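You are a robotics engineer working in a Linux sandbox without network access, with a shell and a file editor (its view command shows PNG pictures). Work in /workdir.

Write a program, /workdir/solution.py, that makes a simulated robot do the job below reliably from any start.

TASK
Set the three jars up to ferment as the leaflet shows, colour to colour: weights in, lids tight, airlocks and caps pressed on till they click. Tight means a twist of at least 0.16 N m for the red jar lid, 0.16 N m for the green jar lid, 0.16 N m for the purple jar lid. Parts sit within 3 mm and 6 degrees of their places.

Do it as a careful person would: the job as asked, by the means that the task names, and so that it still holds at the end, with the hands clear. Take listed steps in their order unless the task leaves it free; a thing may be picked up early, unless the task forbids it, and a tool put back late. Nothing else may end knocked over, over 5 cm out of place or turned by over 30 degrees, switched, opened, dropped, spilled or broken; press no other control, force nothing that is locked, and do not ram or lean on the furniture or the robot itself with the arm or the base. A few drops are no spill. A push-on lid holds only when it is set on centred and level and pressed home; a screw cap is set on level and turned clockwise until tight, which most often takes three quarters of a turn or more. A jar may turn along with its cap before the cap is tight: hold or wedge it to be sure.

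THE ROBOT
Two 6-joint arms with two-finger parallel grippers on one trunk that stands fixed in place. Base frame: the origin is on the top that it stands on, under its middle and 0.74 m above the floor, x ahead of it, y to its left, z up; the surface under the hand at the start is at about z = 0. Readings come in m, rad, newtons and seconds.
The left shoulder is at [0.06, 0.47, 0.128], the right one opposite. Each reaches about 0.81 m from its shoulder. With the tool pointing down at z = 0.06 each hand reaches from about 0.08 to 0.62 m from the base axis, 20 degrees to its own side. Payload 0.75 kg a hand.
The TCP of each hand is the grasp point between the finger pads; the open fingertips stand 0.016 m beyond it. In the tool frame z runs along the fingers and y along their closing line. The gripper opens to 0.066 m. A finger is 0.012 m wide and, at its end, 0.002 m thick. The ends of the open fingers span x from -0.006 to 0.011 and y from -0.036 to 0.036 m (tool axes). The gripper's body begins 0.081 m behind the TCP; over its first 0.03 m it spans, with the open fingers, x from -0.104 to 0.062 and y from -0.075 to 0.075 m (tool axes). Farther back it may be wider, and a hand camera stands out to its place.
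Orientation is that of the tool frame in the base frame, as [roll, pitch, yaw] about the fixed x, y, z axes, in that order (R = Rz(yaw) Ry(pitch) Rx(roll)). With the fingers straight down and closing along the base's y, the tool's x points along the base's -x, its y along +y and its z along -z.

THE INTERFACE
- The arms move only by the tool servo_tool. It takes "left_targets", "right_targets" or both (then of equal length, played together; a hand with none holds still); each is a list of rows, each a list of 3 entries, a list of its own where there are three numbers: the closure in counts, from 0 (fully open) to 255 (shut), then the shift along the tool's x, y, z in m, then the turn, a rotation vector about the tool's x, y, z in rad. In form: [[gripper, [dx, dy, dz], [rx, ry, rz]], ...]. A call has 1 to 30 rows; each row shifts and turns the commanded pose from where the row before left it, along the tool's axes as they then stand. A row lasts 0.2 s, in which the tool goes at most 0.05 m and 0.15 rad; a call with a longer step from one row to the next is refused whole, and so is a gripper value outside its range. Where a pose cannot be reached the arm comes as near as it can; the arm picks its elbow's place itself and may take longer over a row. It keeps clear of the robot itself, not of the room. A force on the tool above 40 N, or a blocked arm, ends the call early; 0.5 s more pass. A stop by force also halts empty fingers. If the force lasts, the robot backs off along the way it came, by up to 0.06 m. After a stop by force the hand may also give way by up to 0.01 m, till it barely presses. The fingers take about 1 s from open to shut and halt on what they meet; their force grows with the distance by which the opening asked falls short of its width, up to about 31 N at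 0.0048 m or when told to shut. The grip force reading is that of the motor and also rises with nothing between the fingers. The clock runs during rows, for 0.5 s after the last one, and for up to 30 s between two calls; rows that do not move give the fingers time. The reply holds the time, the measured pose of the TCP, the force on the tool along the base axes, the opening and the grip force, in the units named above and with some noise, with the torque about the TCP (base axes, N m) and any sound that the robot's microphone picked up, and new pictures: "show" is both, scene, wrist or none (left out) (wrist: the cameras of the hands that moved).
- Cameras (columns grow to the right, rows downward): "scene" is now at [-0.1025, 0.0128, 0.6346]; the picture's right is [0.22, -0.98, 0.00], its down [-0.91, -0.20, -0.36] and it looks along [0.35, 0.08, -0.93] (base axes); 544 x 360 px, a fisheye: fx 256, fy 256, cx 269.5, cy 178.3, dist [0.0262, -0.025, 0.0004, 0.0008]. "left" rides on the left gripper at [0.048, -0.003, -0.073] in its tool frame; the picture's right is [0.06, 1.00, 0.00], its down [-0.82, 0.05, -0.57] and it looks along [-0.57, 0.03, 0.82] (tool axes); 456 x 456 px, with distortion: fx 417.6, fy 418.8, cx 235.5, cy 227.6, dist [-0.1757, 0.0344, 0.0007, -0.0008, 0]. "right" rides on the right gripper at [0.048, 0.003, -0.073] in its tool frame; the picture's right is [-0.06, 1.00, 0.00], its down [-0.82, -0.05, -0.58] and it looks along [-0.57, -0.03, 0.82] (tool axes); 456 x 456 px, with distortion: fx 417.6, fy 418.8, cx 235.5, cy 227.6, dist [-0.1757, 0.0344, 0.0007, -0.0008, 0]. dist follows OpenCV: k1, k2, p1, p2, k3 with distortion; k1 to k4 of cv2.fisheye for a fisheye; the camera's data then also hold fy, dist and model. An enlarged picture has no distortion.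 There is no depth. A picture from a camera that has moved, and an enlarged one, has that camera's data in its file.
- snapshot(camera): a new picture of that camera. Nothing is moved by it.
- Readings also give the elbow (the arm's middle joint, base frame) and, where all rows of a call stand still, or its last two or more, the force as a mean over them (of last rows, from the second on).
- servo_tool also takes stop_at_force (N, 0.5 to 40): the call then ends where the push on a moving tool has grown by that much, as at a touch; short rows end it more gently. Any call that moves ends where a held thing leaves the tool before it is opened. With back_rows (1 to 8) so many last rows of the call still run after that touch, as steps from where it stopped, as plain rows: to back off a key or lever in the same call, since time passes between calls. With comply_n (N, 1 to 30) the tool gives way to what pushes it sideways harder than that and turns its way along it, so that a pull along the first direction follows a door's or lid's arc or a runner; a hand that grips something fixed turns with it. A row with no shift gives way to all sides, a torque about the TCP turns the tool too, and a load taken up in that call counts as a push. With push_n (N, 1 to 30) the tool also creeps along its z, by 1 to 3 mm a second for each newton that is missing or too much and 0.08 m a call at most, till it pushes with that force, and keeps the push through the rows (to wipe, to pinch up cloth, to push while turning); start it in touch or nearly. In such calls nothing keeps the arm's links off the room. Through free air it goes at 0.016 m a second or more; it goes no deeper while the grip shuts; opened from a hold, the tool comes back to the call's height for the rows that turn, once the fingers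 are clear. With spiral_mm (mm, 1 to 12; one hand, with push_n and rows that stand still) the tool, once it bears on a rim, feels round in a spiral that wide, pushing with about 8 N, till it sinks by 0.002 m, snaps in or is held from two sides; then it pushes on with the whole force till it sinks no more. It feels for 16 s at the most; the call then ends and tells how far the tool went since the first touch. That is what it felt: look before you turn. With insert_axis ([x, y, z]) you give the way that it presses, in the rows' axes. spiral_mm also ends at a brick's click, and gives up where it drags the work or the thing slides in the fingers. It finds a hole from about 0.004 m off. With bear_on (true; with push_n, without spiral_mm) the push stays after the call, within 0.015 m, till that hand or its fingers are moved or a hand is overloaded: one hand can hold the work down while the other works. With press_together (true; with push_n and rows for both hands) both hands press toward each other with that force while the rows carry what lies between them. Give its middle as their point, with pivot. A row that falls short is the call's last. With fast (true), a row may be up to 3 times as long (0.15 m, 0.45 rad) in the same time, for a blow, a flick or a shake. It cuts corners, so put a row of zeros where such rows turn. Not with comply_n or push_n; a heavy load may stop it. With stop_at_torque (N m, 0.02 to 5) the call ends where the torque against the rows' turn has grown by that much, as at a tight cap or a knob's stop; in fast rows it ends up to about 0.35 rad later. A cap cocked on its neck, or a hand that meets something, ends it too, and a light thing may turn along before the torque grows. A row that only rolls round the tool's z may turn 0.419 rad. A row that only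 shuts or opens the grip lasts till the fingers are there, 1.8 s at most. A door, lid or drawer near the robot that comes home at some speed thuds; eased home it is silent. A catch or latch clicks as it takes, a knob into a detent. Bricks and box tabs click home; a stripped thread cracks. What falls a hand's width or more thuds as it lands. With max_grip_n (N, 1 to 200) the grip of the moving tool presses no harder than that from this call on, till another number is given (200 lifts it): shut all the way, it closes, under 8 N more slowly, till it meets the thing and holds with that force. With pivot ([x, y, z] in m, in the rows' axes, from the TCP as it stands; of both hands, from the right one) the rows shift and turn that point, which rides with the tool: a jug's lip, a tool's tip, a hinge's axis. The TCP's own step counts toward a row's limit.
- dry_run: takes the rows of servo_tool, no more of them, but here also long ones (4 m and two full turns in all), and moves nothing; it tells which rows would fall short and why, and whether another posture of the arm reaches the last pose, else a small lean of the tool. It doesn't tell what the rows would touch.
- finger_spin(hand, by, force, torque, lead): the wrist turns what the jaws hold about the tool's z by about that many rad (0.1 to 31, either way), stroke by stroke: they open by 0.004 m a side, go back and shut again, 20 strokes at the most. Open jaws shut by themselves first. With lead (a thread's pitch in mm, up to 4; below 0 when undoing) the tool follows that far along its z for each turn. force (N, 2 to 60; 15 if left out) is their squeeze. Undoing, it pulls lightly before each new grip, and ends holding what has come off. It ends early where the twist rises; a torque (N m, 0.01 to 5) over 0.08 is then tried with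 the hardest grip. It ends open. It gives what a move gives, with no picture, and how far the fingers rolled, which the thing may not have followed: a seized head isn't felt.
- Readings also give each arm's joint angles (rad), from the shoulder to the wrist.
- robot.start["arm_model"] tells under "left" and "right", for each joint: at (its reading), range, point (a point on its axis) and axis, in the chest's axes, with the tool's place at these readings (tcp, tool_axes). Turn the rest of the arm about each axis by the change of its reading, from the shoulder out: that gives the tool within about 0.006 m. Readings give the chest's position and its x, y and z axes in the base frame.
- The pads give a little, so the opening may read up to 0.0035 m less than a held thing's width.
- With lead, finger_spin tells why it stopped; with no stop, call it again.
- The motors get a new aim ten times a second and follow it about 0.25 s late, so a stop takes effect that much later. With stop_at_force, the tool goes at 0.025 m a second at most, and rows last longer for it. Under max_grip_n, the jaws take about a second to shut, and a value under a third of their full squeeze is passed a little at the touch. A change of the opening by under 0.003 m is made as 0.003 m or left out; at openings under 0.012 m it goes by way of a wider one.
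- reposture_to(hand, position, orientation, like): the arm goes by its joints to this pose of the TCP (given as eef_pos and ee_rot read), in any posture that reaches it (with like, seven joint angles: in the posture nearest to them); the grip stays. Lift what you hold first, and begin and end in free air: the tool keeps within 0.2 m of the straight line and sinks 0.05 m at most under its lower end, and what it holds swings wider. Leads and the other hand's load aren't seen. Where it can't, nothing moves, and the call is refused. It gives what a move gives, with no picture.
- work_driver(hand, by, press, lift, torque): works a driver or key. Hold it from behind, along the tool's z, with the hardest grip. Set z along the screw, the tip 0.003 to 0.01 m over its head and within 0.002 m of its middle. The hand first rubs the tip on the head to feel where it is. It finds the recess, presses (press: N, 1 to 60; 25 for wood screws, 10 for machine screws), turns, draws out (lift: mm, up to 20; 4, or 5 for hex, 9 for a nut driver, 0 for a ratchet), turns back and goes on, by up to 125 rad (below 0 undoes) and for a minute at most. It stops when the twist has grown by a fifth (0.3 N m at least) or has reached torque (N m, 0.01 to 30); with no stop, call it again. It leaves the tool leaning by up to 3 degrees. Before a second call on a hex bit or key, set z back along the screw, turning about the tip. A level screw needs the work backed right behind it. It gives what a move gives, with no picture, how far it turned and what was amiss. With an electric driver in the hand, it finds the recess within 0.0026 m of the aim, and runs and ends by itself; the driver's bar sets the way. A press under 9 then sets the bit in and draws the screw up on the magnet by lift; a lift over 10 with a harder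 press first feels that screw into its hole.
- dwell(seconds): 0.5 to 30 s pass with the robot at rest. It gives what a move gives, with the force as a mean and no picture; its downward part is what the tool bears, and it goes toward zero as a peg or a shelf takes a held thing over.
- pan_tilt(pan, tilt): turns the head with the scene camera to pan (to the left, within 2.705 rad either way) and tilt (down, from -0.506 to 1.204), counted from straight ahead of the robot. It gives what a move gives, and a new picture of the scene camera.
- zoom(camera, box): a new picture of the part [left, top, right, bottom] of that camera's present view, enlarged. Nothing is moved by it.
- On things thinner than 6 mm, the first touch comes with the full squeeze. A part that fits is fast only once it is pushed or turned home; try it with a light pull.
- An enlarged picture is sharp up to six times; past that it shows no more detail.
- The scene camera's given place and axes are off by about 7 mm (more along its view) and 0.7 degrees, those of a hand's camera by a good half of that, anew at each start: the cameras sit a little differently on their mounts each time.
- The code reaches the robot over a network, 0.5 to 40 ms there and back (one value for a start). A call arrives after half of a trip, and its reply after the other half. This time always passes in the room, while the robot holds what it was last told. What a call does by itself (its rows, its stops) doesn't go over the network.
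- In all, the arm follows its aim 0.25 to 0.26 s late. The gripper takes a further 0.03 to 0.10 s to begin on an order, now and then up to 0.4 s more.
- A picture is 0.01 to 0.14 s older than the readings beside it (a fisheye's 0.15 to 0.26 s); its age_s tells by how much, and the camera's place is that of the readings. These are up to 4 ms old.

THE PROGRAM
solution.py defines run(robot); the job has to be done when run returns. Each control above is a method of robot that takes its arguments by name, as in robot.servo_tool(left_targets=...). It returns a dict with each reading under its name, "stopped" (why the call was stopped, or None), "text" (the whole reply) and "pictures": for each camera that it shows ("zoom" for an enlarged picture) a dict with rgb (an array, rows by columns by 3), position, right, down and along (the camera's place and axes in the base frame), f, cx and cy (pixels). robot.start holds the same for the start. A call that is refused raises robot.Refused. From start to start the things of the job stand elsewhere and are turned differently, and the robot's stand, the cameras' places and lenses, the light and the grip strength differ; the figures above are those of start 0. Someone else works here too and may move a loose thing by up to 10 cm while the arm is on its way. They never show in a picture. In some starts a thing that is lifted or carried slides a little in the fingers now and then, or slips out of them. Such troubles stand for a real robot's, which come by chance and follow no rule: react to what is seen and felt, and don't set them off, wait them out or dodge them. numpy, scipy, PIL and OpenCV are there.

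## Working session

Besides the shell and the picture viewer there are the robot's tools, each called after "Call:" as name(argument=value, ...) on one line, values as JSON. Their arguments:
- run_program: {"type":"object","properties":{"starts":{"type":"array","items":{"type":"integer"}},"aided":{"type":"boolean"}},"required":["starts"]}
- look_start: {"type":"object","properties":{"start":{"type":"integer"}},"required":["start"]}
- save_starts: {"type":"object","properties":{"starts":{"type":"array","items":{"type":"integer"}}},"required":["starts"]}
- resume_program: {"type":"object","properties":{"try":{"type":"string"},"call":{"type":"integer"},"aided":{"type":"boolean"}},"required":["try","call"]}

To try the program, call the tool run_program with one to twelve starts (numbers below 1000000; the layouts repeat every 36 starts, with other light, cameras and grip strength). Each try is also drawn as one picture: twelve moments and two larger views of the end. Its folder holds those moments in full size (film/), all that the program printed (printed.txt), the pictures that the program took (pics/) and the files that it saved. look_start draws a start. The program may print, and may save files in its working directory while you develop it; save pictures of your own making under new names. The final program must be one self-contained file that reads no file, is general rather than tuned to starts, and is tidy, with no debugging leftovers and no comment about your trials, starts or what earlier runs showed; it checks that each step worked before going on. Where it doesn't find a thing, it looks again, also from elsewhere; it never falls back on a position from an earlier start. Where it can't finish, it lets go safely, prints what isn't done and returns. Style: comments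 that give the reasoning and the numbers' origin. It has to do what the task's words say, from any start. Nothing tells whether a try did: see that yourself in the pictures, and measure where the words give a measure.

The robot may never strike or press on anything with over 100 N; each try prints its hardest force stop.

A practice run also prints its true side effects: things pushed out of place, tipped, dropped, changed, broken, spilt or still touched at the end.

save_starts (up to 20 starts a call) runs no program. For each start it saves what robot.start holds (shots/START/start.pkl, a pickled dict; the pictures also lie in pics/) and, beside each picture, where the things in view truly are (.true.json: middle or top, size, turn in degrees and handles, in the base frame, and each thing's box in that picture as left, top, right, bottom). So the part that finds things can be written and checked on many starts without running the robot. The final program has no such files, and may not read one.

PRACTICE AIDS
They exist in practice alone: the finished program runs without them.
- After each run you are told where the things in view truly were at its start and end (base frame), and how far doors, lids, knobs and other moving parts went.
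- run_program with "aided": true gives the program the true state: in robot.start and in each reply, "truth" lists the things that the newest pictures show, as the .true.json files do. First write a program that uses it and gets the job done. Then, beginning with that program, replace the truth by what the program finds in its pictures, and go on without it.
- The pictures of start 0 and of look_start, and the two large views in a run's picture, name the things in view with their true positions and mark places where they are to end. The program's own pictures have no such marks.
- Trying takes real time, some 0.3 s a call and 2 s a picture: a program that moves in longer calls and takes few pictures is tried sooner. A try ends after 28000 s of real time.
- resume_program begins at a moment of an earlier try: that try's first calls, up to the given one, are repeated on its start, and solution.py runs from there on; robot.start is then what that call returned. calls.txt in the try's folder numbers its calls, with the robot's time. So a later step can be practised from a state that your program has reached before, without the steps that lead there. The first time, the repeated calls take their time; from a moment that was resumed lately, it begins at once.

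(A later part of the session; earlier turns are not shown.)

```bash
cd /workdir && cat src/a_geometry.py src/d_arm.py
```

```text
import copy
import itertools
from collections import namedtuple

import cv2
import numpy as np
from scipy.spatial.transform import Rotation

MM = 0.001
DEG = np.pi / 180
AXES = EX, EY, EZ = np.eye(3)


class Trouble(Exception):
    """A step did not go as planned; the caller looks again and retries."""


class Stopped(Trouble):
    """A move ended early, on a force or because the part left the fingers."""


class Lost(Trouble):
    """A part is not where it was thought to be."""


# ---------------------------------------------------------------- geometry
# A pose is a 4 x 4 matrix. Lengths are in m and angles in rad. Turns, points and
# the kinematics also take whole stacks of angles or poses.

def unit(v):
    return v / (np.linalg.norm(v, axis=-1, keepdims=True) + 1e-12)


def frame(position=(0, 0, 0), axes=np.eye(3)):
    pose = np.eye(4)
    pose[:3, :3], pose[:3, 3] = axes, position
    return pose


def shift(x=0.0, y=0.0, z=0.0):
    return frame((x, y, z))


def rotation(vector):
    return cv2.Rodrigues(np.array(vector, float))[0]


def rotvec(axes):
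    return Rotation.from_matrix(axes[:3, :3]).as_rotvec()


def plane_turn(axis, toward, angle):
    pose = np.zeros(np.shape(angle) + (4, 4)) + np.eye(4)
    pose[..., axis, axis] = pose[..., toward, toward] = np.cos(angle)
    pose[..., toward, axis], pose[..., axis, toward] = np.sin(angle), -np.sin(angle)
    return pose


def turn_y(angle):
    return plane_turn(2, 0, angle)


def turn_z(angle):
    return plane_turn(0, 1, angle)


def inverse(pose):
    return frame(-pose[:3, 3] @ pose[:3, :3], pose[:3, :3].T)


def apply(pose, points):
    origin = pose[:3, 3] if pose.ndim == 2 else pose[..., None, :3, 3]
    return np.asarray(points) @ pose[..., :3, :3].swapaxes(-1, -2) + origin


def nudged(pose, step):
    """The pose shifted by step[:3] and turned about its own origin by step[3:]."""
    return frame(pose[:3, 3] + step[:3], rotation(step[3:]) @ pose[:3, :3])


def difference(goal, pose):
    """The step with which nudged() takes pose to goal."""
    return np.r_[goal[:3, 3] - pose[:3, 3], rotvec(goal[:3, :3] @ pose[:3, :3].T)]


def angle_between(a, b):
    return np.arccos(np.clip(unit(a) @ unit(b), -1, 1))


def grid(*axes):
    return np.stack(np.meshgrid(*axes, indexing='ij'), -1).reshape(-1, len(axes))


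def solve(residuals, x, mean, spread, scale, rounds=4):
    """Gauss-Newton with Cauchy weights (scale: the size of a fair residual) and
    a Gaussian prior. Returns the estimate and its covariance."""
    x = np.array(x, float)
    for _ in range(rounds):
        r = residuals(x)
        J = np.stack([(residuals(x + d) - r) * 1e3 for d in np.diag(spread) * 1e-3], 1)
        weighted = J.T / (scale ** 2 + r ** 2)
        cover = np.linalg.inv(weighted @ J + np.eye(len(x)))
        x -= spread * (cover @ (weighted @ r + (x - mean) / spread))
    return x, cover * np.outer(spread, spread)


# -------------------------------------------------------------- kinematics
# Waist, shoulder, elbow, forearm roll, wrist pitch and wrist roll. The link
# lengths and the joints' ranges (less a margin) are those of the arm model.

SHOULDER = {'left': np.array([0.06, 0.47, 0.128]), 'right': np.array([0.06, -0.47, 0.128])}
UPPER_ARM, ELBOW_OFFSET, FOREARM, HAND = 0.30585, 0.19595, 0.3, 0.1997
JOINT_LOW = np.array([-2.9, -1.5, 0.42, -2.88, 0.25, -2.88])
JOINT_HIGH = np.array([2.9, 1.15, 2.95, 2.88, 2.13, 2.88])


def chain(side, q):
    """The tool's pose, and for each joint a point on its axis and the axis."""
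    q = np.moveaxis(q, -1, 0)
    waist = turn_z(q[0])
    elbow = SHOULDER[side] + (waist @ turn_y(q[1] + ELBOW_OFFSET))[..., :3, 2] * UPPER_ARM
    fore = waist @ turn_y(q[1] + q[2])
    wrist = elbow + fore[..., :3, 2] * FOREARM
    rolled = fore @ turn_z(q[3])
    tool = rolled @ turn_y(q[4]) @ turn_z(q[5])
    tool[..., :3, 3] = wrist + tool[..., :3, 2] * HAND
    shoulder = np.broadcast_to(SHOULDER[side], elbow.shape)
    axes = [link[..., :3, k] for link, k in ((waist, 2), (waist, 1), (waist, 1), (fore, 2), (rolled, 1), (tool, 2))]
    return tool, np.stack([shoulder, shoulder, elbow, wrist, wrist, wrist], -2), np.stack(axes, -2)


def forward(side, q):
    return chain(side, q)[0]


def jacobian(side, q):
    tool, points, axes = chain(side, q)
    return np.vstack([np.cross(axes, tool[:3, 3] - points).T, axes.T])


def backward(side, tool):
    """Joint angles for a tool pose (elbow up, wrist bent down); nan if it is out of reach."""
    x, y, z = np.moveaxis(tool[..., :3, 3] - tool[..., :3, 2] * HAND - SHOULDER[side], -1, 0)
    waist, out = np.arctan2(y, x), np.hypot(x, y)
    far = np.hypot(out, z)
    far = np.where((far > 0.05) & (far < UPPER_ARM + FOREARM), far, np.nan)
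    upper = np.arctan2(out, z) - np.arccos((UPPER_ARM ** 2 + far ** 2 - FOREARM ** 2) / (2 * UPPER_ARM * far))
    fore = np.arctan2(out - UPPER_ARM * np.sin(upper), z - UPPER_ARM * np.cos(upper))
    W = (turn_z(waist) @ turn_y(fore)).swapaxes(-1, -2) @ tool
    return np.stack([waist, upper - ELBOW_OFFSET, fore - upper + ELBOW_OFFSET, np.arctan2(W[..., 1, 2], W[..., 0, 2]),
                     np.arccos(np.clip(W[..., 2, 2], -1, 1)), np.arctan2(W[..., 2, 1], -W[..., 2, 0])], -1)


def weight_torque(side, q, load=0.0):
    """Torque of the links' weight (rough masses) and of a load at each joint."""
    tool, points, axes = chain(side, q)
    shoulder, elbow, wrist = np.moveaxis(points[..., 1:4, :], -2, 0)
    torque = np.zeros(np.shape(q))
    for mass, centre, joints in ((0.8, 0.3 * shoulder + 0.7 * elbow, 2), (0.7, (elbow + wrist) / 2, 3),
                                 (0.9, wrist + 0.085 * tool[..., :3, 2], 6), (load, tool[..., :3, 3], 6)):
        lever = centre[..., None, :] - points
        torque[..., :joints] += 9.81 * mass * (axes[..., 1] * lever[..., 0] - axes[..., 0] * lever[..., 1])[..., :joints]
    return torque


def read_pose(reply, side):
    return frame(reply[side + '_eef_pos'], Rotation.from_euler('xyz', reply[side + '_ee_rot']).as_matrix())


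def read_joints(reply, side):
    """The joint readings, sharpened by the pose reading, which has more digits."""
    q = np.array(reply[side + '_joint angles'])[[0, 1, 3, 4, 5, 6]]
    if side == 'left':
        q = q * [-1, 1, 1, -1, 1, -1]
    weights = np.array([10, 10, 10, 1, 1, 1])
    J = jacobian(side, q) * weights[:, None]
    error = difference(read_pose(reply, side), forward(side, q)) * weights
    return q + np.linalg.solve(J.T @ J + 0.5 * np.eye(6), J.T @ error)


# ---------------------------------------------------------------- the arms

FULL_OPENING = 0.066
# Spread of the errors of an arm's readings: offsets of the joints, their sag
# per N m, the place of the arm's foot and of the tool, and then the place and
# turn of the camera on its mount.
ARM_SPREAD = np.r_[np.array([1.2, 0.8, 0.8, 3.5, 2, 1.6]) * DEG, np.array([0.06, 0.18, 0.25, 0.35]) * DEG,
                   np.array([16, 10, 4, 1.2, 1.2, 1.4]) * MM]
MOUNT_SPREAD = np.r_[np.array([3, 3, 4.5]) * MM, np.full(3, 0.35 * DEG)]
# A joint stops short of its command by its friction (rad), which grows with its
# load, and it sags under that load (both in rad per N m).
FRICTION = np.array([3.3, 10, 3.5, 2.5, 5, 3.2]) * 1e-3
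LOAD_FRICTION = np.array([0, 1.6, 1.5, 4, 2, 0]) * 1e-3
SAG = np.array([0, 3.2, 1.7, 11, 6, 0]) * 1e-3
# How far a joint gives way to a push on the tool, in rad per N m.
GIVE = np.array([23, 3.8, 4.4, 13, 27, 60]) * 1e-3
# Plans keep to the joints' ranges; the moves themselves may use this much of the margin.
SLACK = 0.07


def counts(opening):
    return int(np.clip(round(255 * (1 - opening / FULL_OPENING)), 0, 255))


class Arm:
    """One arm. Joint angles are those of the readings; poses are true ones."""

    def __init__(self, robot, side):
        self.robot, self.side = robot, side
        self.error, self.mount = np.zeros(len(ARM_SPREAD)), np.zeros(6)
        self.learnt_lag = np.zeros((2, 6))
        self.grip, self.load = 0, 0.0
        self.held, self.hold, self.in_hand, self.sounds = None, None, None, ''
        self.note(robot.start)
        self.command, self.anchored = self.q, False

    def note(self, reply):
        self.reply, self.q, self.opening = reply, read_joints(reply, self.side), reply[self.side + '_width']
        self.sounds += ''.join(line for line in reply['text'].splitlines() if line.startswith('heard'))
        return reply

    def call(self, control, **arguments):
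        try:
            return self.note(getattr(self.robot, control)(**arguments))
        except self.robot.Refused as refusal:
            raise Trouble(f'{control} was refused: {refusal}') from refusal

    def offsets(self, q, error):
        return error[:6] + np.r_[0, error[6:10], 0] * weight_torque(self.side, q, self.load)

    def pose(self, q=None, error=None):
        q, error = self.q if q is None else q, self.error if error is None else error
        return shift(*error[10:13]) @ forward(self.side, q + self.offsets(q, error)) @ shift(*error[13:])

    def reach(self, poses, slack=0.0):
        """Joint angles for each pose; nan where they would leave their ranges by more than slack."""
        q = backward(self.side, shift(*-self.error[10:13]) @ poses @ shift(*-self.error[13:]))
        q = q - self.offsets(q, self.error)
        return np.where(((q >= JOINT_LOW - slack) & (q <= JOINT_HIGH + slack)).all(-1, keepdims=True), q, np.nan)

    def joints_for(self, pose, slack=SLACK):
        q = self.reach(pose, slack)
        if np.isnan(q).any():
            raise Trouble(f'the {self.side} arm cannot reach that far')
        return q

    def lag(self, q, way):
        """Command less reading at which joints that move this way (-1, 0, 1) stop."""
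        learnt = self.learnt_lag[0] * (1 - way) / 2 + self.learnt_lag[1] * (1 + way) / 2
        torque = weight_torque(self.side, q, self.load)
        return (FRICTION + LOAD_FRICTION * np.abs(torque)) * way - SAG * torque + learnt

    def send(self, commands, **options):
        """Plays joint commands as rows of servo_tool."""
        rows, at = [], forward(self.side, self.command)
        for q in commands:
            goal = forward(self.side, q)
            step = difference(goal, at)
            parts = int(max(np.linalg.norm(step[:3]) / 0.048, np.linalg.norm(step[3:]) / 0.145)) + 1
            for pose in [nudged(at, step * k / parts) for k in range(1, parts + 1)]:
                row, at = inverse(at) @ pose, pose
                rows.append([self.grip, row[:3, 3].tolist(), rotvec(row).tolist()])
        self.command = commands[-1]
        for batch in np.array_split(np.arange(len(rows)), (len(rows) + 29) // 30):
            self.call('servo_tool', **{self.side + '_targets': [rows[i] for i in batch]}, **options)
            if self.reply['stopped'] or 'push_n' in options:
                self.lose_command()
            if self.reply['stopped']:
                raise Stopped(f'the {self.side} arm was stopped: {self.reply["stopped"]}')

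    def lose_command(self):
        """A stop, or a call that feels its own way, leaves the command near where the arm stands."""
        self.command, self.anchored = self.q + self.lag(self.q, np.zeros(6)), False

    def follow(self, path, pace=0.025, spin=0.12, learn=True, bias=None, **options):
        """Goes through a list of joint angles, at most pace m and spin rad a row and
        easing in and out, with each joint's command ahead of it by that joint's lag.
        With bias, the lag is taken to be that way throughout."""
        path = np.array([self.q, *path])
        poses = forward(self.side, path)
        steps = np.array([difference(b, a) for a, b in zip(poses, poses[1:])])
        cost = np.max([np.linalg.norm(steps[:, :3], axis=1) / pace, np.linalg.norm(steps[:, 3:], axis=1) / spin,
                       np.abs(np.diff(path, axis=0)).max(1) / 0.16], 0)
        along = np.r_[0, np.cumsum(cost + 1e-6)]
        ease = min(0.3, along[-1] / 3)
        marks = np.r_[0, np.linspace(ease, along[-1] - ease, int(along[-1] - 2 * ease) + 2), along[-1]]
        if np.abs(path[-1] - path[0]).max() < 0.015 and along[-1] < 1:
            marks = along[[0, -1]]
        points = np.array([np.interp(marks, along, joint) for joint in path.T]).T
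        way, rest, commands = np.zeros(6), points[0], []
        for q in points[1:]:
            moves = np.abs(q - rest) > 0.0007
            way, rest = np.where(moves, np.sign(q - rest), way), np.where(moves, q, rest)
            commands.append(q + self.lag(q, way if bias is None else bias))
        self.send(commands, **options)
        if learn and bias is None and self.anchored:
            self.learn_lag(path[-1], way)

    def learn_lag(self, goal, way):
        """A joint that ended off its goal shows by how much its lag was misjudged."""
        miss = np.clip(goal - self.q, -0.012, 0.012) * np.abs(way)
        self.learnt_lag += 0.7 * miss * np.array([way < 0, way > 0])
        self.learnt_lag = np.clip(self.learnt_lag, -0.02, 0.02)

    def line(self, goal, start=None):
        """Joint angles along the straight line to a pose, or None if it leaves the reach."""
        start = self.pose() if start is None else start
        step = difference(goal, start)
        parts = int(max(np.linalg.norm(step[:3]) / 0.012, np.linalg.norm(step[3:]) / 0.1)) + 1
        path = self.reach(np.array([nudged(start, step * k / parts) for k in range(1, parts + 1)]), SLACK)
        return None if np.isnan(path).any() or np.abs(np.diff(path, axis=0)).max(initial=0) > 1 else path

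    def glide(self, goal, pace=0.01, **options):
        path = self.line(goal)
        if path is None:
            raise Trouble(f'the {self.side} arm cannot reach that far')
        self.follow(path, pace, **options)

    def settle(self, goal, across=0.6 * MM, height=1.2 * MM, tries=4):
        """Repeats a small move until the readings say that the tool is there."""
        for _ in range(tries):
            miss = difference(goal, self.pose())
            if np.hypot(*miss[:2]) < across and abs(miss[2]) < height and np.linalg.norm(miss[3:]) < 0.6 * DEG:
                break
            self.glide(goal)

    def downward(self, q, lever):
        """The joints' torques for a push of 1 N straight down, at a point that far
        from the tool's, and the way in which each of them is then urged."""
        torque = jacobian(self.side, q).T @ np.r_[-EZ, np.cross(EZ, lever)]
        return torque, np.clip(torque / 0.05, -1, 1)

    def bear_down(self, tool, point, force):
        """Stays at a pose and pushes straight down at a point. Each joint is told to go
        on by what it gives under that push, so the soft arm neither leans nor drifts."""
        q = self.joints_for(tool)
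        torque, way = self.downward(q, point - tool[:3, 3])
        command = q + self.lag(q, way) + GIVE * torque * force
        self.send([(self.command + command) / 2, command, command])

    def ease(self):
        self.send(list(np.linspace(self.command, self.q + self.lag(self.q, np.zeros(6)), 4)[1:]))

    def anchor(self):
        """Rows are relative, so after a stop the command is set anew by a small absolute move."""
        q = self.q + self.lag(self.q, np.zeros(6))
        pose = forward(self.side, q)
        self.call('reposture_to', hand=self.side, position=pose[:3, 3].tolist(),
                  orientation=Rotation.from_matrix(pose[:3, :3]).as_euler('xyz').tolist())
        self.command, self.anchored = q, True

    def set_grip(self, opening, **options):
        self.grip = counts(opening)
        self.send([self.command], **options)

    def view(self):
        """The hand camera's picture, with its true pose and the fingers masked out.
        It comes after a row at rest, since a picture is older than its readings."""
        self.send([self.command], show='wrist')
        reply = self.reply
        view = View(reply['pictures'][self.side])
        view.q, view.opening = read_joints(reply, self.side), reply[self.side + '_width']
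        view.given_mount = inverse(read_pose(reply, self.side)) @ view.pose
        self.locate(view)
        return view

    def locate(self, view):
        view.pose = view.mount = nudged(view.given_mount, self.mount)
        view.hidden = finger_mask(view)
        view.pose = self.pose(view.q) @ view.mount


# The outline of a finger as the hand's camera sees it (tool axes, mm, y counted
# from the pad): the tip's edge, the outer edge and the inner edge.
FINGER_OUTLINE = np.array([[(8, 0, 16), (-1.8, 0, 16)], [(8.26, 1, 16), (15.15, 17.7, -20)],
                           [(-1.8, 0, 16), (-20.2, 5.06, -35)]]) * MM


def finger_edges(opening):
    rows = []
    for (a, b), (low, high, count), normal in zip(FINGER_OUTLINE, ((0.2, 0.8, 6), (0.06, 1, 14), (0.05, 1, 16)),
                                                  ((0, -1, 0), (0.5, 0.5, 1), (0, -1, 0))):
        points = a + (b - a) * np.linspace(low, high, count)[:, None] + EY * opening / 2
        rows.append(edge_rows(points, unit(b - a), normal, True))
    rows = np.vstack(rows)
    return np.vstack([rows, rows * ([1, -1, 1] * 3 + [1])])


def finger_mask(view):
    """The pixels that the fingers cover; the view's pose is in the tool's frame."""
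    mask = np.zeros(view.size[::-1], np.uint8)
    outer, inner = (a + (b - a) * np.linspace(0, 1.25, 12)[:, None] for a, b in FINGER_OUTLINE[1:])
    for sign in (1, -1):
        pixels = view.project((np.vstack([outer[::-1], inner]) + EY * view.opening / 2) * [1, sign, 1])
        far = view.centre[0] + 900 * sign
        pixels = np.vstack([pixels, (pixels[-1, 0], 900), (far, 900), (far, pixels[0, 1])])
        cv2.fillPoly(mask, [np.round(pixels).astype(np.int32)], 1)
    return cv2.dilate(mask, np.ones((7, 7))).astype(np.float32)
```

```bash
cd /workdir && cat src/g_route.py src/h_plan.py
```

```text
# ------------------------------------------------------------------ routes

TRAVEL_ROOM = 0.018
# An empty hand crosses the table at least this high, in case a jar has been moved into its way.
OVER_JARS = 0.145


def carried_points(arm):
    return None if arm.held is None else apply(arm.in_hand, arm.held.kind.skin)


def raised(arm, q, height, inward):
    """The way from q straight up to a height, drawn toward the shoulder by at least inward."""
    start = arm.pose(q)
    toward = unit((SHOULDER[arm.side] - start[:3, 3]) * [1, 1, 0])
    for pull in inward + np.array([0, 0.02, 0.05, 0.09]):
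        path = arm.line(nudged(start, np.r_[toward * pull + EZ * max(height - start[2, 3], 0), 0, 0, 0]), start)
        if path is not None:
            return [q, *path]
    return None


def swing(arm, start, goal):
    """The way by the joints; an upright jar is kept so along it, since it is open."""
    path = np.linspace(start, goal, int(np.abs(goal - start).max() / 0.04) + 2)
    tools = arm.pose(path)
    if arm.held is not None and arm.held.kind is JAR:
        ups = (tools @ arm.in_hand)[:, :3, 2]
        if min(ups[0, 2], ups[-1, 2]) > 0.95:
            level = arm.reach(np.array([nudged(tool, np.r_[0, 0, 0, np.cross(up, EZ)]) for tool, up in zip(tools, ups)]), SLACK)
            return list(level) if np.abs(level - path).max() < 0.6 else None
    return list(path)


def route(world, arm, goal, opening):
    """The lowest clear way to the goal: up, across, down. Low, so that whatever
    slips from the fingers falls as short a way as can be."""
    carried = carried_points(arm)
    at_ends = world.clearance(arm, [arm.q, goal], opening, carried)
    ends = np.array([arm.pose()[:3, 3], arm.pose(goal)[:3, 3]])
    best, best_room = None, -np.inf
    lowest = ends[:, 2].min()
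    if carried is None and np.linalg.norm(ends[1] - ends[0]) > 0.08:
        lowest = max(lowest, OVER_JARS)
    heights = np.arange(lowest, max(lowest + 0.01, 0.36), 0.02)
    for height, inward in sorted(itertools.product(heights, (0, 0.06, 0.14)), key=lambda c: c[0] + 1.5 * c[1]):
        up, down = raised(arm, arm.q, height, inward), raised(arm, goal, height, inward)
        over = up and down and swing(arm, up[-1], down[-1])
        if not over:
            continue
        path = np.array(up + over[1:-1] + down[::-1])
        # Near its ends the way can have no more room than the ends have.
        gone = np.linalg.norm(arm.pose(path)[:, None, :3, 3] - ends, axis=2)
        needed = np.minimum((at_ends - 2 * MM + 0.15 * gone).min(1), TRAVEL_ROOM)
        room = (world.clearance(arm, path, opening, carried) - needed).min()
        if room >= 0:
            return path[1:]
        if room > best_room:
            best, best_room = path[1:], room
    if best_room < -0.012:
        raise Trouble(f'no clear way for the {arm.side} arm')
    return best


def travel(world, arm, goal, **options):
    if not arm.anchored:
        arm.anchor()
    arm.follow(route(world, arm, goal, max(arm.opening, FULL_OPENING * (1 - arm.grip / 255))), **options)


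def parking(arm):
    """High up beside the table, out of the head's sight of it and of the other arm's way."""
    return np.array([0.45 * np.sign(SHOULDER[arm.side][1]), -0.78, 1.87, 0, 1.75, 0])


def park(world, arm):
    if np.abs(arm.q - parking(arm)).max() > 0.1:
        travel(world, arm, parking(arm), pace=0.035)


# The hand's camera in the tool's frame, near enough for aiming it.
CAMERA = frame((0.048, 0, -0.073)) @ turn_y(-34.8 * DEG)


def in_sight(world, eye, points, skip=()):
    """Whether the line from each point to the eye (or to its own eye) is free, but for its first 12 mm."""
    rays = points[:, None] + unit(eye - points)[:, None] * np.arange(0.012, 0.2, 0.008)[:, None]
    return world.distance(rays, skip, 0.01).min(1) > 0.002


def viewpoints(world, arm, targets, slant, skip=()):
    """Easy, clear postures in which the hand's camera has a free view of one of the
    targets, looking at most slant off the vertical. Returns them and their lines of sight."""
    random, count = np.random.default_rng(0), 2000
    heading, tilt, roll, far = random.uniform((-np.pi, 0, -np.pi, 0.18), (np.pi, 1.05, np.pi, 0.29), (count, 4)).T
    cameras = turn_z(heading) @ turn_y(np.pi - tilt) @ turn_z(roll) @ CAMERA
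    aims, sights = random.choice(targets, count), cameras[:, :3, 2].copy()
    cameras[:, :3, 3] = aims - far[:, None] * sights
    q = arm.reach(cameras @ inverse(CAMERA))
    good = np.flatnonzero((-sights[:, 2] > np.cos(slant)) & (q[:, 2] > 0.6) & (q[:, 4] > 0.5) & (np.abs(q[:, 3]) < 1.2))
    good = good[(world.clearance(arm, q[good], FULL_OPENING) > 0.03) & in_sight(world, cameras[good, :3, 3], aims[good], skip)]
    return q[good], sights[good]


def unlike(features, count):
    """The indices of so many rows that are as unlike each other as can be."""
    chosen = []
    while len(chosen) < min(count, len(features)):
        others = features[chosen] if chosen else features.mean(0)
        chosen.append(np.linalg.norm(features[:, None] - others, axis=2).min(1).argmax())
    return chosen


def look_from(world, arm, q, opening=FULL_OPENING):
    arm.grip = counts(opening)
    travel(world, arm, q)
    return arm.view()


# ------------------------------------------------------------- calibration
# The hands truly lie degrees off their readings. The rack is screwed down and
# of known size, so each arm looks at it from several sides, and the errors of
# its joints are fitted to those pictures. The fingers' edges, seen in the same
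# pictures, tell how the camera sits on the hand.

def fit_mount(arm, views):
    for reach in (25, 14, 8, 5, 3, 2):
        matches = []
        for view in views:
            view.pose, edges = nudged(view.given_mount, arm.mount), finger_edges(view.opening)
            view.hidden = np.zeros_like(view.hidden)
            found, normals, steps = match_edges(view, edges, reach, 'dark')
            matches.append((view, edges[steps > 0.3, :3], found[steps > 0.3], normals[steps > 0.3]))

        def residuals(mount):
            for view in views:
                view.pose = nudged(view.given_mount, mount)
            return misfits(matches)
        arm.mount, _ = solve(residuals, arm.mount, 0, MOUNT_SPREAD, max(reach / 3, 0.4))
    for view in views:
        arm.locate(view)


def aim_at_rack(view, rack):
    """Turns and shifts one view until the rack's outline lies on the picture."""
    start, edges = view.pose, outline(view, RACK, rack.pose)
    wood = cv2.GaussianBlur(view.channel('rack'), (0, 0), 2)
    turns = Rotation.from_rotvec(grid(*[np.arange(-7, 7.1, 1) * DEG] * 3))
    axes = turns.as_matrix() @ start[:3, :3]
    inner, outer = (view.lens((edges[:, :3] + side * 3 * MM * edges[:, 6:9] - view.eye) @ axes) for side in (-1, 1))
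    score = ((sample(wood, inner) - sample(wood, outer)) * view.shows(outer)).sum(1)
    step = np.r_[0, 0, 0, turns.as_rotvec()[score.argmax()]]
    for reach in (12, 8, 5, 3):
        view.pose = nudged(start, step)
        match = match_rack(view, rack, reach)

        def residuals(x):
            view.pose = nudged(start, x)
            return misfits([match])
        step, _ = solve(residuals, step, 0, np.r_[np.full(3, 0.015), np.full(3, 0.08)], reach / 4)
    return match


def fit_arm(arm, views, rack):
    """Returns how far the rack's edges lie off the fit in each view, in pixels."""
    matches = [aim_at_rack(view, rack) for view in views]

    def residuals(error):
        for view in views:
            view.pose = arm.pose(view.q, error) @ view.mount
        return misfits(matches)
    for scale, reach in ((20, 0), (6, 0), (2, 6), (1, 3), (0.6, 2), (0.5, 0)):
        arm.error, _ = solve(residuals, arm.error, 0, ARM_SPREAD, scale)
        residuals(arm.error)
        if reach:
            matches = [match_rack(view, rack, reach) for view in views]
    return np.array([np.median(np.abs(misfits([m]))) if len(m[1]) > 20 else np.inf for m in matches])


def calibrate(world, arm):
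    """Takes twelve views, and more until ten of them agree to within a pixel."""
    targets = apply(world.rack.pose, grid([0], np.linspace(-0.1, 0.1, 11), [0.03]))
    joints, views = viewpoints(world, arm, targets, 53 * DEG, [world.rack])[0], []
    if len(joints) >= 24:
        chosen = joints[unlike(joints / joints.std(0), 24)]
        for batch in np.split(chosen, (12, 18)):
            for q, opening in zip(batch[np.argsort(batch[:, 5])], itertools.cycle((0.066, 0.04, 0.055, 0.025))):
                views.append(look_from(world, arm, q, opening))
            fit_mount(arm, views)
            views = [view for view, misfit in zip(views, fit_arm(arm, views, world.rack)) if misfit < 1]
            if len(views) >= 10:
                return
    raise Trouble(f'the {arm.side} arm could not be calibrated on the rack')


# ------------------------------------------------------------------- plans

# One way to take a part: the arm, the part's pose in the tool's frame, the width
# that is gripped, the fingers' opening before that, and how risky it all is.
Hold = namedtuple('Hold', 'arm in_hand width opening cost')
# For a kind of part: the straight way down into its place and the way back on which
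# the fingers clear it (m), its mass (kg), the holds for fitting it and those for merely moving it.
Grip = namedtuple('Grip', 'rise back mass fitting moving')


def holds(width, margin, pad, heights, tilts, cost=0.0, dip=0):
    """Holds in mm and degrees, the first ones best. The point pad of the tool's x-z
    plane lies on the part's axis at one of the heights, the tool leans off that axis
    by one of the tilts, and the fingers open by margin more than the width. A
    leaning fingertip dips by its half width, which low holds make up for."""
    found = []
    for (i, height), (k, tilt) in itertools.product(enumerate(heights), enumerate(tilts)):
        tool = (shift(z=(height + dip * abs(np.sin(tilt * DEG))) * MM) @ turn_y(np.pi - tilt * DEG)
                @ shift(-pad[0] * MM, 0, -pad[1] * MM))
        found.append(Hold(None, inverse(tool), width * MM, (width + margin) * MM, cost + 0.25 * i + 0.1 * k))
    return found


LEANS = (0, 12, -12, 24, -24, 36, -36, 48, -48)
SIDEWAYS = (-90, 90, -75, 75, -105, 105, -60, 60, -120, 120)
GRIPS = {
    JAR: Grip(0.038, 0.06, 0.25, holds(56, 10, (2.5, 0), (70,), LEANS), []),
    WEIGHT: Grip(0.028, 0.024, 0.03, holds(14, 14, (3, 10.5), (17.5,), LEANS[:3], dip=5),
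                 holds(14, 14, (3, 10.5), (17.5,), LEANS[3:], 0.3, 5)),
    LID: Grip(0.018, 0.022, 0.01, holds(55, 11, (0, 10), (8.5,), LEANS[:1]), holds(55, 11, (0, 10), (8.5,), LEANS[1:], 0.1, 5)),
    # An airlock lies on its side and has to end upright, so it is taken aslant; with a
    # negative tilt the camera sees past it to the lid. Where it lies hard by something,
    # it is first taken out with less opening, or by its slim collar.
    AIRLOCK: Grip(0.016, 0.04, 0.02,
                  holds(31.6, 13, (3, 6), (50, 62), (-45, -52, -38, -60)) + holds(31.6, 13, (3, 6), (50,), (45, 55, 0, 20), 0.9),
                  holds(31.6, 13, (3, 6), (50,), SIDEWAYS[:6]) + holds(31.6, 9, (3, 9), (50, 42, 62, 72), SIDEWAYS, 0.4)
                  + holds(15, 11, (3, 11), (13,), SIDEWAYS, 1.0)),
    CAP: Grip(0.018, 0.02, 0.005, holds(37.8, 13, (3, 12), (6.5,), LEANS, dip=5), [])}
# How high each part's origin lies over that of the one that carries it.
SEATS = {JAR: 10 * MM, WEIGHT: 84 * MM, LID: 97 * MM, AIRLOCK: 12 * MM, CAP: 71.5 * MM}
CARRIERS = {WEIGHT: JAR, LID: JAR, AIRLOCK: LID, CAP: AIRLOCK}
# How far a part is lifted off the table before it is looked at.
LIFT = 0.012


def seat(world, part):
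    """The pose in which a part is to end."""
    if part.kind is JAR:
        return world.rack.pose @ shift(0, POCKET_Y[part.colour], SEATS[JAR])
    carrier = world.part(CARRIERS[part.kind], part.colour)
    return (carrier.pose if carrier.done else seat(world, carrier)) @ shift(z=SEATS[part.kind])


def on_seat(world, part, pose):
    return pose is not None and np.linalg.norm((pose - seat(world, part))[:3, 3]) < 0.01


def stack(world, part):
    """The part and what stands in the rack under its seat."""
    return [p for p in world.parts if p is part or (p.done and p.colour == part.colour)]


def gap_round(world, part):
    return world.distance(apply(part.pose, part.kind.skin), [part]).min()


def strain(q):
    """Grows as the elbow or the wrist straightens and as the rolls near their ends. With
    the elbow under about 0.55 rad, the joints' friction alone can read as an overload."""
    return (3 * np.exp((0.55 - q[..., 2]) / 0.2) + np.exp((JOINT_LOW[4] - q[..., 4]) / 0.25)
            + 0.3 * (q[..., 3] / 1.2) ** 2 + 0.4 * (q[..., 5] / 2.9) ** 4)


def look_offset(kind, in_hand):
    """From the gripping pose back to one where the camera has the whole part in
    view: it sees from 6 to 64 degrees off the fingers' direction."""
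    back = 0.09 if kind is JAR else 0.055
    x, _, z = apply(in_hand, kind.middle) - CAMERA[:3, 3]
    return shift(max(x + (z + back) * np.tan(24 * DEG), 0), 0, -back)


def stances(world, part, pose, ways, placing, leeway=0):
    """The tool's poses for some holds of one arm while the part has this pose, turned about
    its axis in steps, and what each costs. The hand must also be able to rise from there
    and to draw back along its fingers. A move that is under way has some leeway (1)."""
    arm, grip, seated = ways[0].arm, GRIPS[part.kind], on_seat(world, part, pose)
    turns = turn_z(np.arange(0, 360, 90 if part.kind is JAR else 10) * DEG)
    tools = pose @ turns @ np.array([inverse(way.in_hand) for way in ways])[:, None]
    lasts = np.array([shift(z=-grip.back / 2) if placing else look_offset(part.kind, way.in_hand) for way in ways])
    stages = [tools, shift(z=grip.rise if seated else LIFT) @ tools, tools @ shift(z=-grip.back), tools @ lasts[:, None]]
    joints = arm.reach(np.stack(stages, 2), leeway * SLACK / 2)
    openings = np.array([[way.opening] * len(turns) for way in ways])
    able = (np.ptp(joints, axis=2).max(-1) < 1) & (tools[..., 2, 2] < -0.35)
    over = fingers(tools[able], openings[able])[..., 2].min(1) - min(apply(pose, part.kind.skin)[:, 2].min(), 0)
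    able[able] = fair = over > (1 - 4 * leeway) * MM
    skip = stack(world, part) if seated else [part]
    room = world.clearance(arm, joints[able].reshape(-1, 6), np.repeat(openings[able], 4), skip=skip, table=0.05)
    room, costs = room.reshape(-1, 4).min(1), np.full(able.shape, np.inf)
    costs[able] = (np.where(room > -3 * leeway * MM, 5 * np.exp(-room / 0.005), np.inf) + np.exp(-over[fair] / 0.0015)
                   + strain(joints[able]).max(1) + 2 * np.abs(tools[able][:, 2, 1]))
    return tools, costs, joints[:, :, 0]


def stance(world, part, pose, hold, placing, near=None):
    """The best of them for one hold, if need be near to some joint angles."""
    tools, costs, joints = (rows[0] for rows in stances(world, part, pose, [hold], placing, 1))
    if costs.min() == np.inf:
        raise Trouble(f'the {part} needs another hold')
    return tools[np.argmin(costs if near is None else costs + np.abs(np.nan_to_num(joints) - near).max(1))]


def all_holds(arms, part, fitting):
    """What has failed before costs more."""
    grip = GRIPS[part.kind]
    return [hold._replace(arm=arm, cost=hold.cost + sum(0.3 + (old.in_hand is hold.in_hand) for old in part.tried if old.arm is arm))
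            for arm in arms for hold in grip.fitting + ([] if fitting else grip.moving)]


def passing(world, part, pose, ways, placing):
    """Those of the holds that work at this pose too, with that cost added, cheapest first."""
    found = []
    for side in SHOULDER:
        own = [way for way in ways if way.arm.side == side]
        costs = stances(world, part, pose, own, placing)[1].min(1) if own else []
        found += [way._replace(cost=way.cost + cost) for way, cost in zip(own, costs) if cost < np.inf]
    return sorted(found, key=lambda way: way.cost)


def cheapest(ways):
    return ways[0].cost if ways else np.inf


def later(world, part):
    """The world as it will be when the part's turn has come."""
    future = copy.copy(world)
    future.parts = [p if p is part else copy.copy(p) for p in world.parts]
    for other in future.parts:
        if KINDS.index(other.kind) < KINDS.index(part.kind) and not other.done:
            other.pose, other.done = seat(future, other), True
    return future


def free_places(world, part, near, legs):
    """Roomy places on the table, the best first: near to a point, within easy reach
    for each leg of the way, and in the head's sight. Gives the part's poses at each."""
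    spots, rack = grid(np.arange(0.1, 0.52, 0.02), np.arange(-0.5, 0.51, 0.02), [0.01]), world.rack.pose[:3, 3]
    room = np.minimum(world.distance(spots, [part]), later(world, part).distance(spots + 0.08 * EZ, [part]))
    room -= {AIRLOCK: 0.03, JAR: 0.025, LID: 0.015}.get(part.kind, 0.005)
    hidden = (spots[:, 0] > rack[0]) & (np.abs(spots[:, 1] - rack[1]) < 0.22)
    merit = 5 * np.minimum(room, 0.05) - np.linalg.norm(spots - near, axis=1) - 0.15 * hidden
    for ways in legs:
        far = np.array([np.linalg.norm((spots - SHOULDER[way.arm.side])[:, :2], axis=1) for way in ways])
        merit -= (3 * np.maximum(np.abs(far - 0.38) - 0.12, 0) + [[0.1 * way.cost] for way in ways]).min(0)
    merit[room < 0.022] = -np.inf
    while merit.max() > -np.inf:
        spot = spots[merit.argmax()] * [1, 1, 0]
        merit[np.linalg.norm(spots - spot, axis=1) < 0.04] = -np.inf
        toward = np.arctan2(*(SHOULDER[legs[-1][0].arm.side] - spot)[1::-1])
        if part.kind is AIRLOCK:
            yield [frame(spot) @ lying(toward + angle * DEG) for angle in (0, 35, -35, 70, -70, 120, -120, 180)]
        else:
            yield [frame(spot) @ turn_z(toward + angle * DEG) for angle in ((0, 30, 60) if part.kind is JAR else (0,))]


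def detour(world, part, takers, fitters):
    """The best place to which one of the takers can bring the part, and from which one of the
    fitters can fit it when its turn comes. Returns the cost of both legs, the first hold and the pose."""
    takers, fitters = ([way for way in ways[:20] if way.cost < ways[0].cost + 3] for ways in (takers, fitters))
    future, best = later(world, part), (np.inf, None, None)
    for count, poses in enumerate(itertools.islice(free_places(world, part, part.middle, (takers, fitters)), 30)):
        for pose in poses:
            second = cheapest(passing(future, part, pose, fitters, False))
            if second + cheapest(takers) < best[0]:
                first = passing(world, part, pose, takers, True)
                if cheapest(first) + second < best[0]:
                    best = cheapest(first) + second, first[0], pose
        if best[0] < cheapest(takers) + cheapest(fitters) + 1 + 0.4 * count:
            break
    return best


def plan(world, arms, part, must_move=False):
    """How to get a part to its seat when its turn comes: the cost, the hold and, if a
    detour by the table is the safer way, the pose to which it is brought first."""
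    future = later(world, part)
    fitters = passing(future, part, seat(world, part), all_holds(arms, part, True), True)
    direct = [] if must_move else passing(future, part, part.pose, fitters, False)
    best = (cheapest(direct), direct and direct[0], None)
    # A detour costs something by itself, and more each time.
    extra = 1 + 2 * part.detours
    if best[0] > cheapest(fitters) + extra + 1.5:
        takers = passing(world, part, part.pose, all_holds(arms, part, False), False)
        if best[0] > cheapest(takers) + cheapest(fitters) + extra + 0.5:
            cost, hold, pose = detour(world, part, takers, fitters)
            best = min(best, (cost + extra, hold, pose), key=lambda choice: choice[0])
    return best
```

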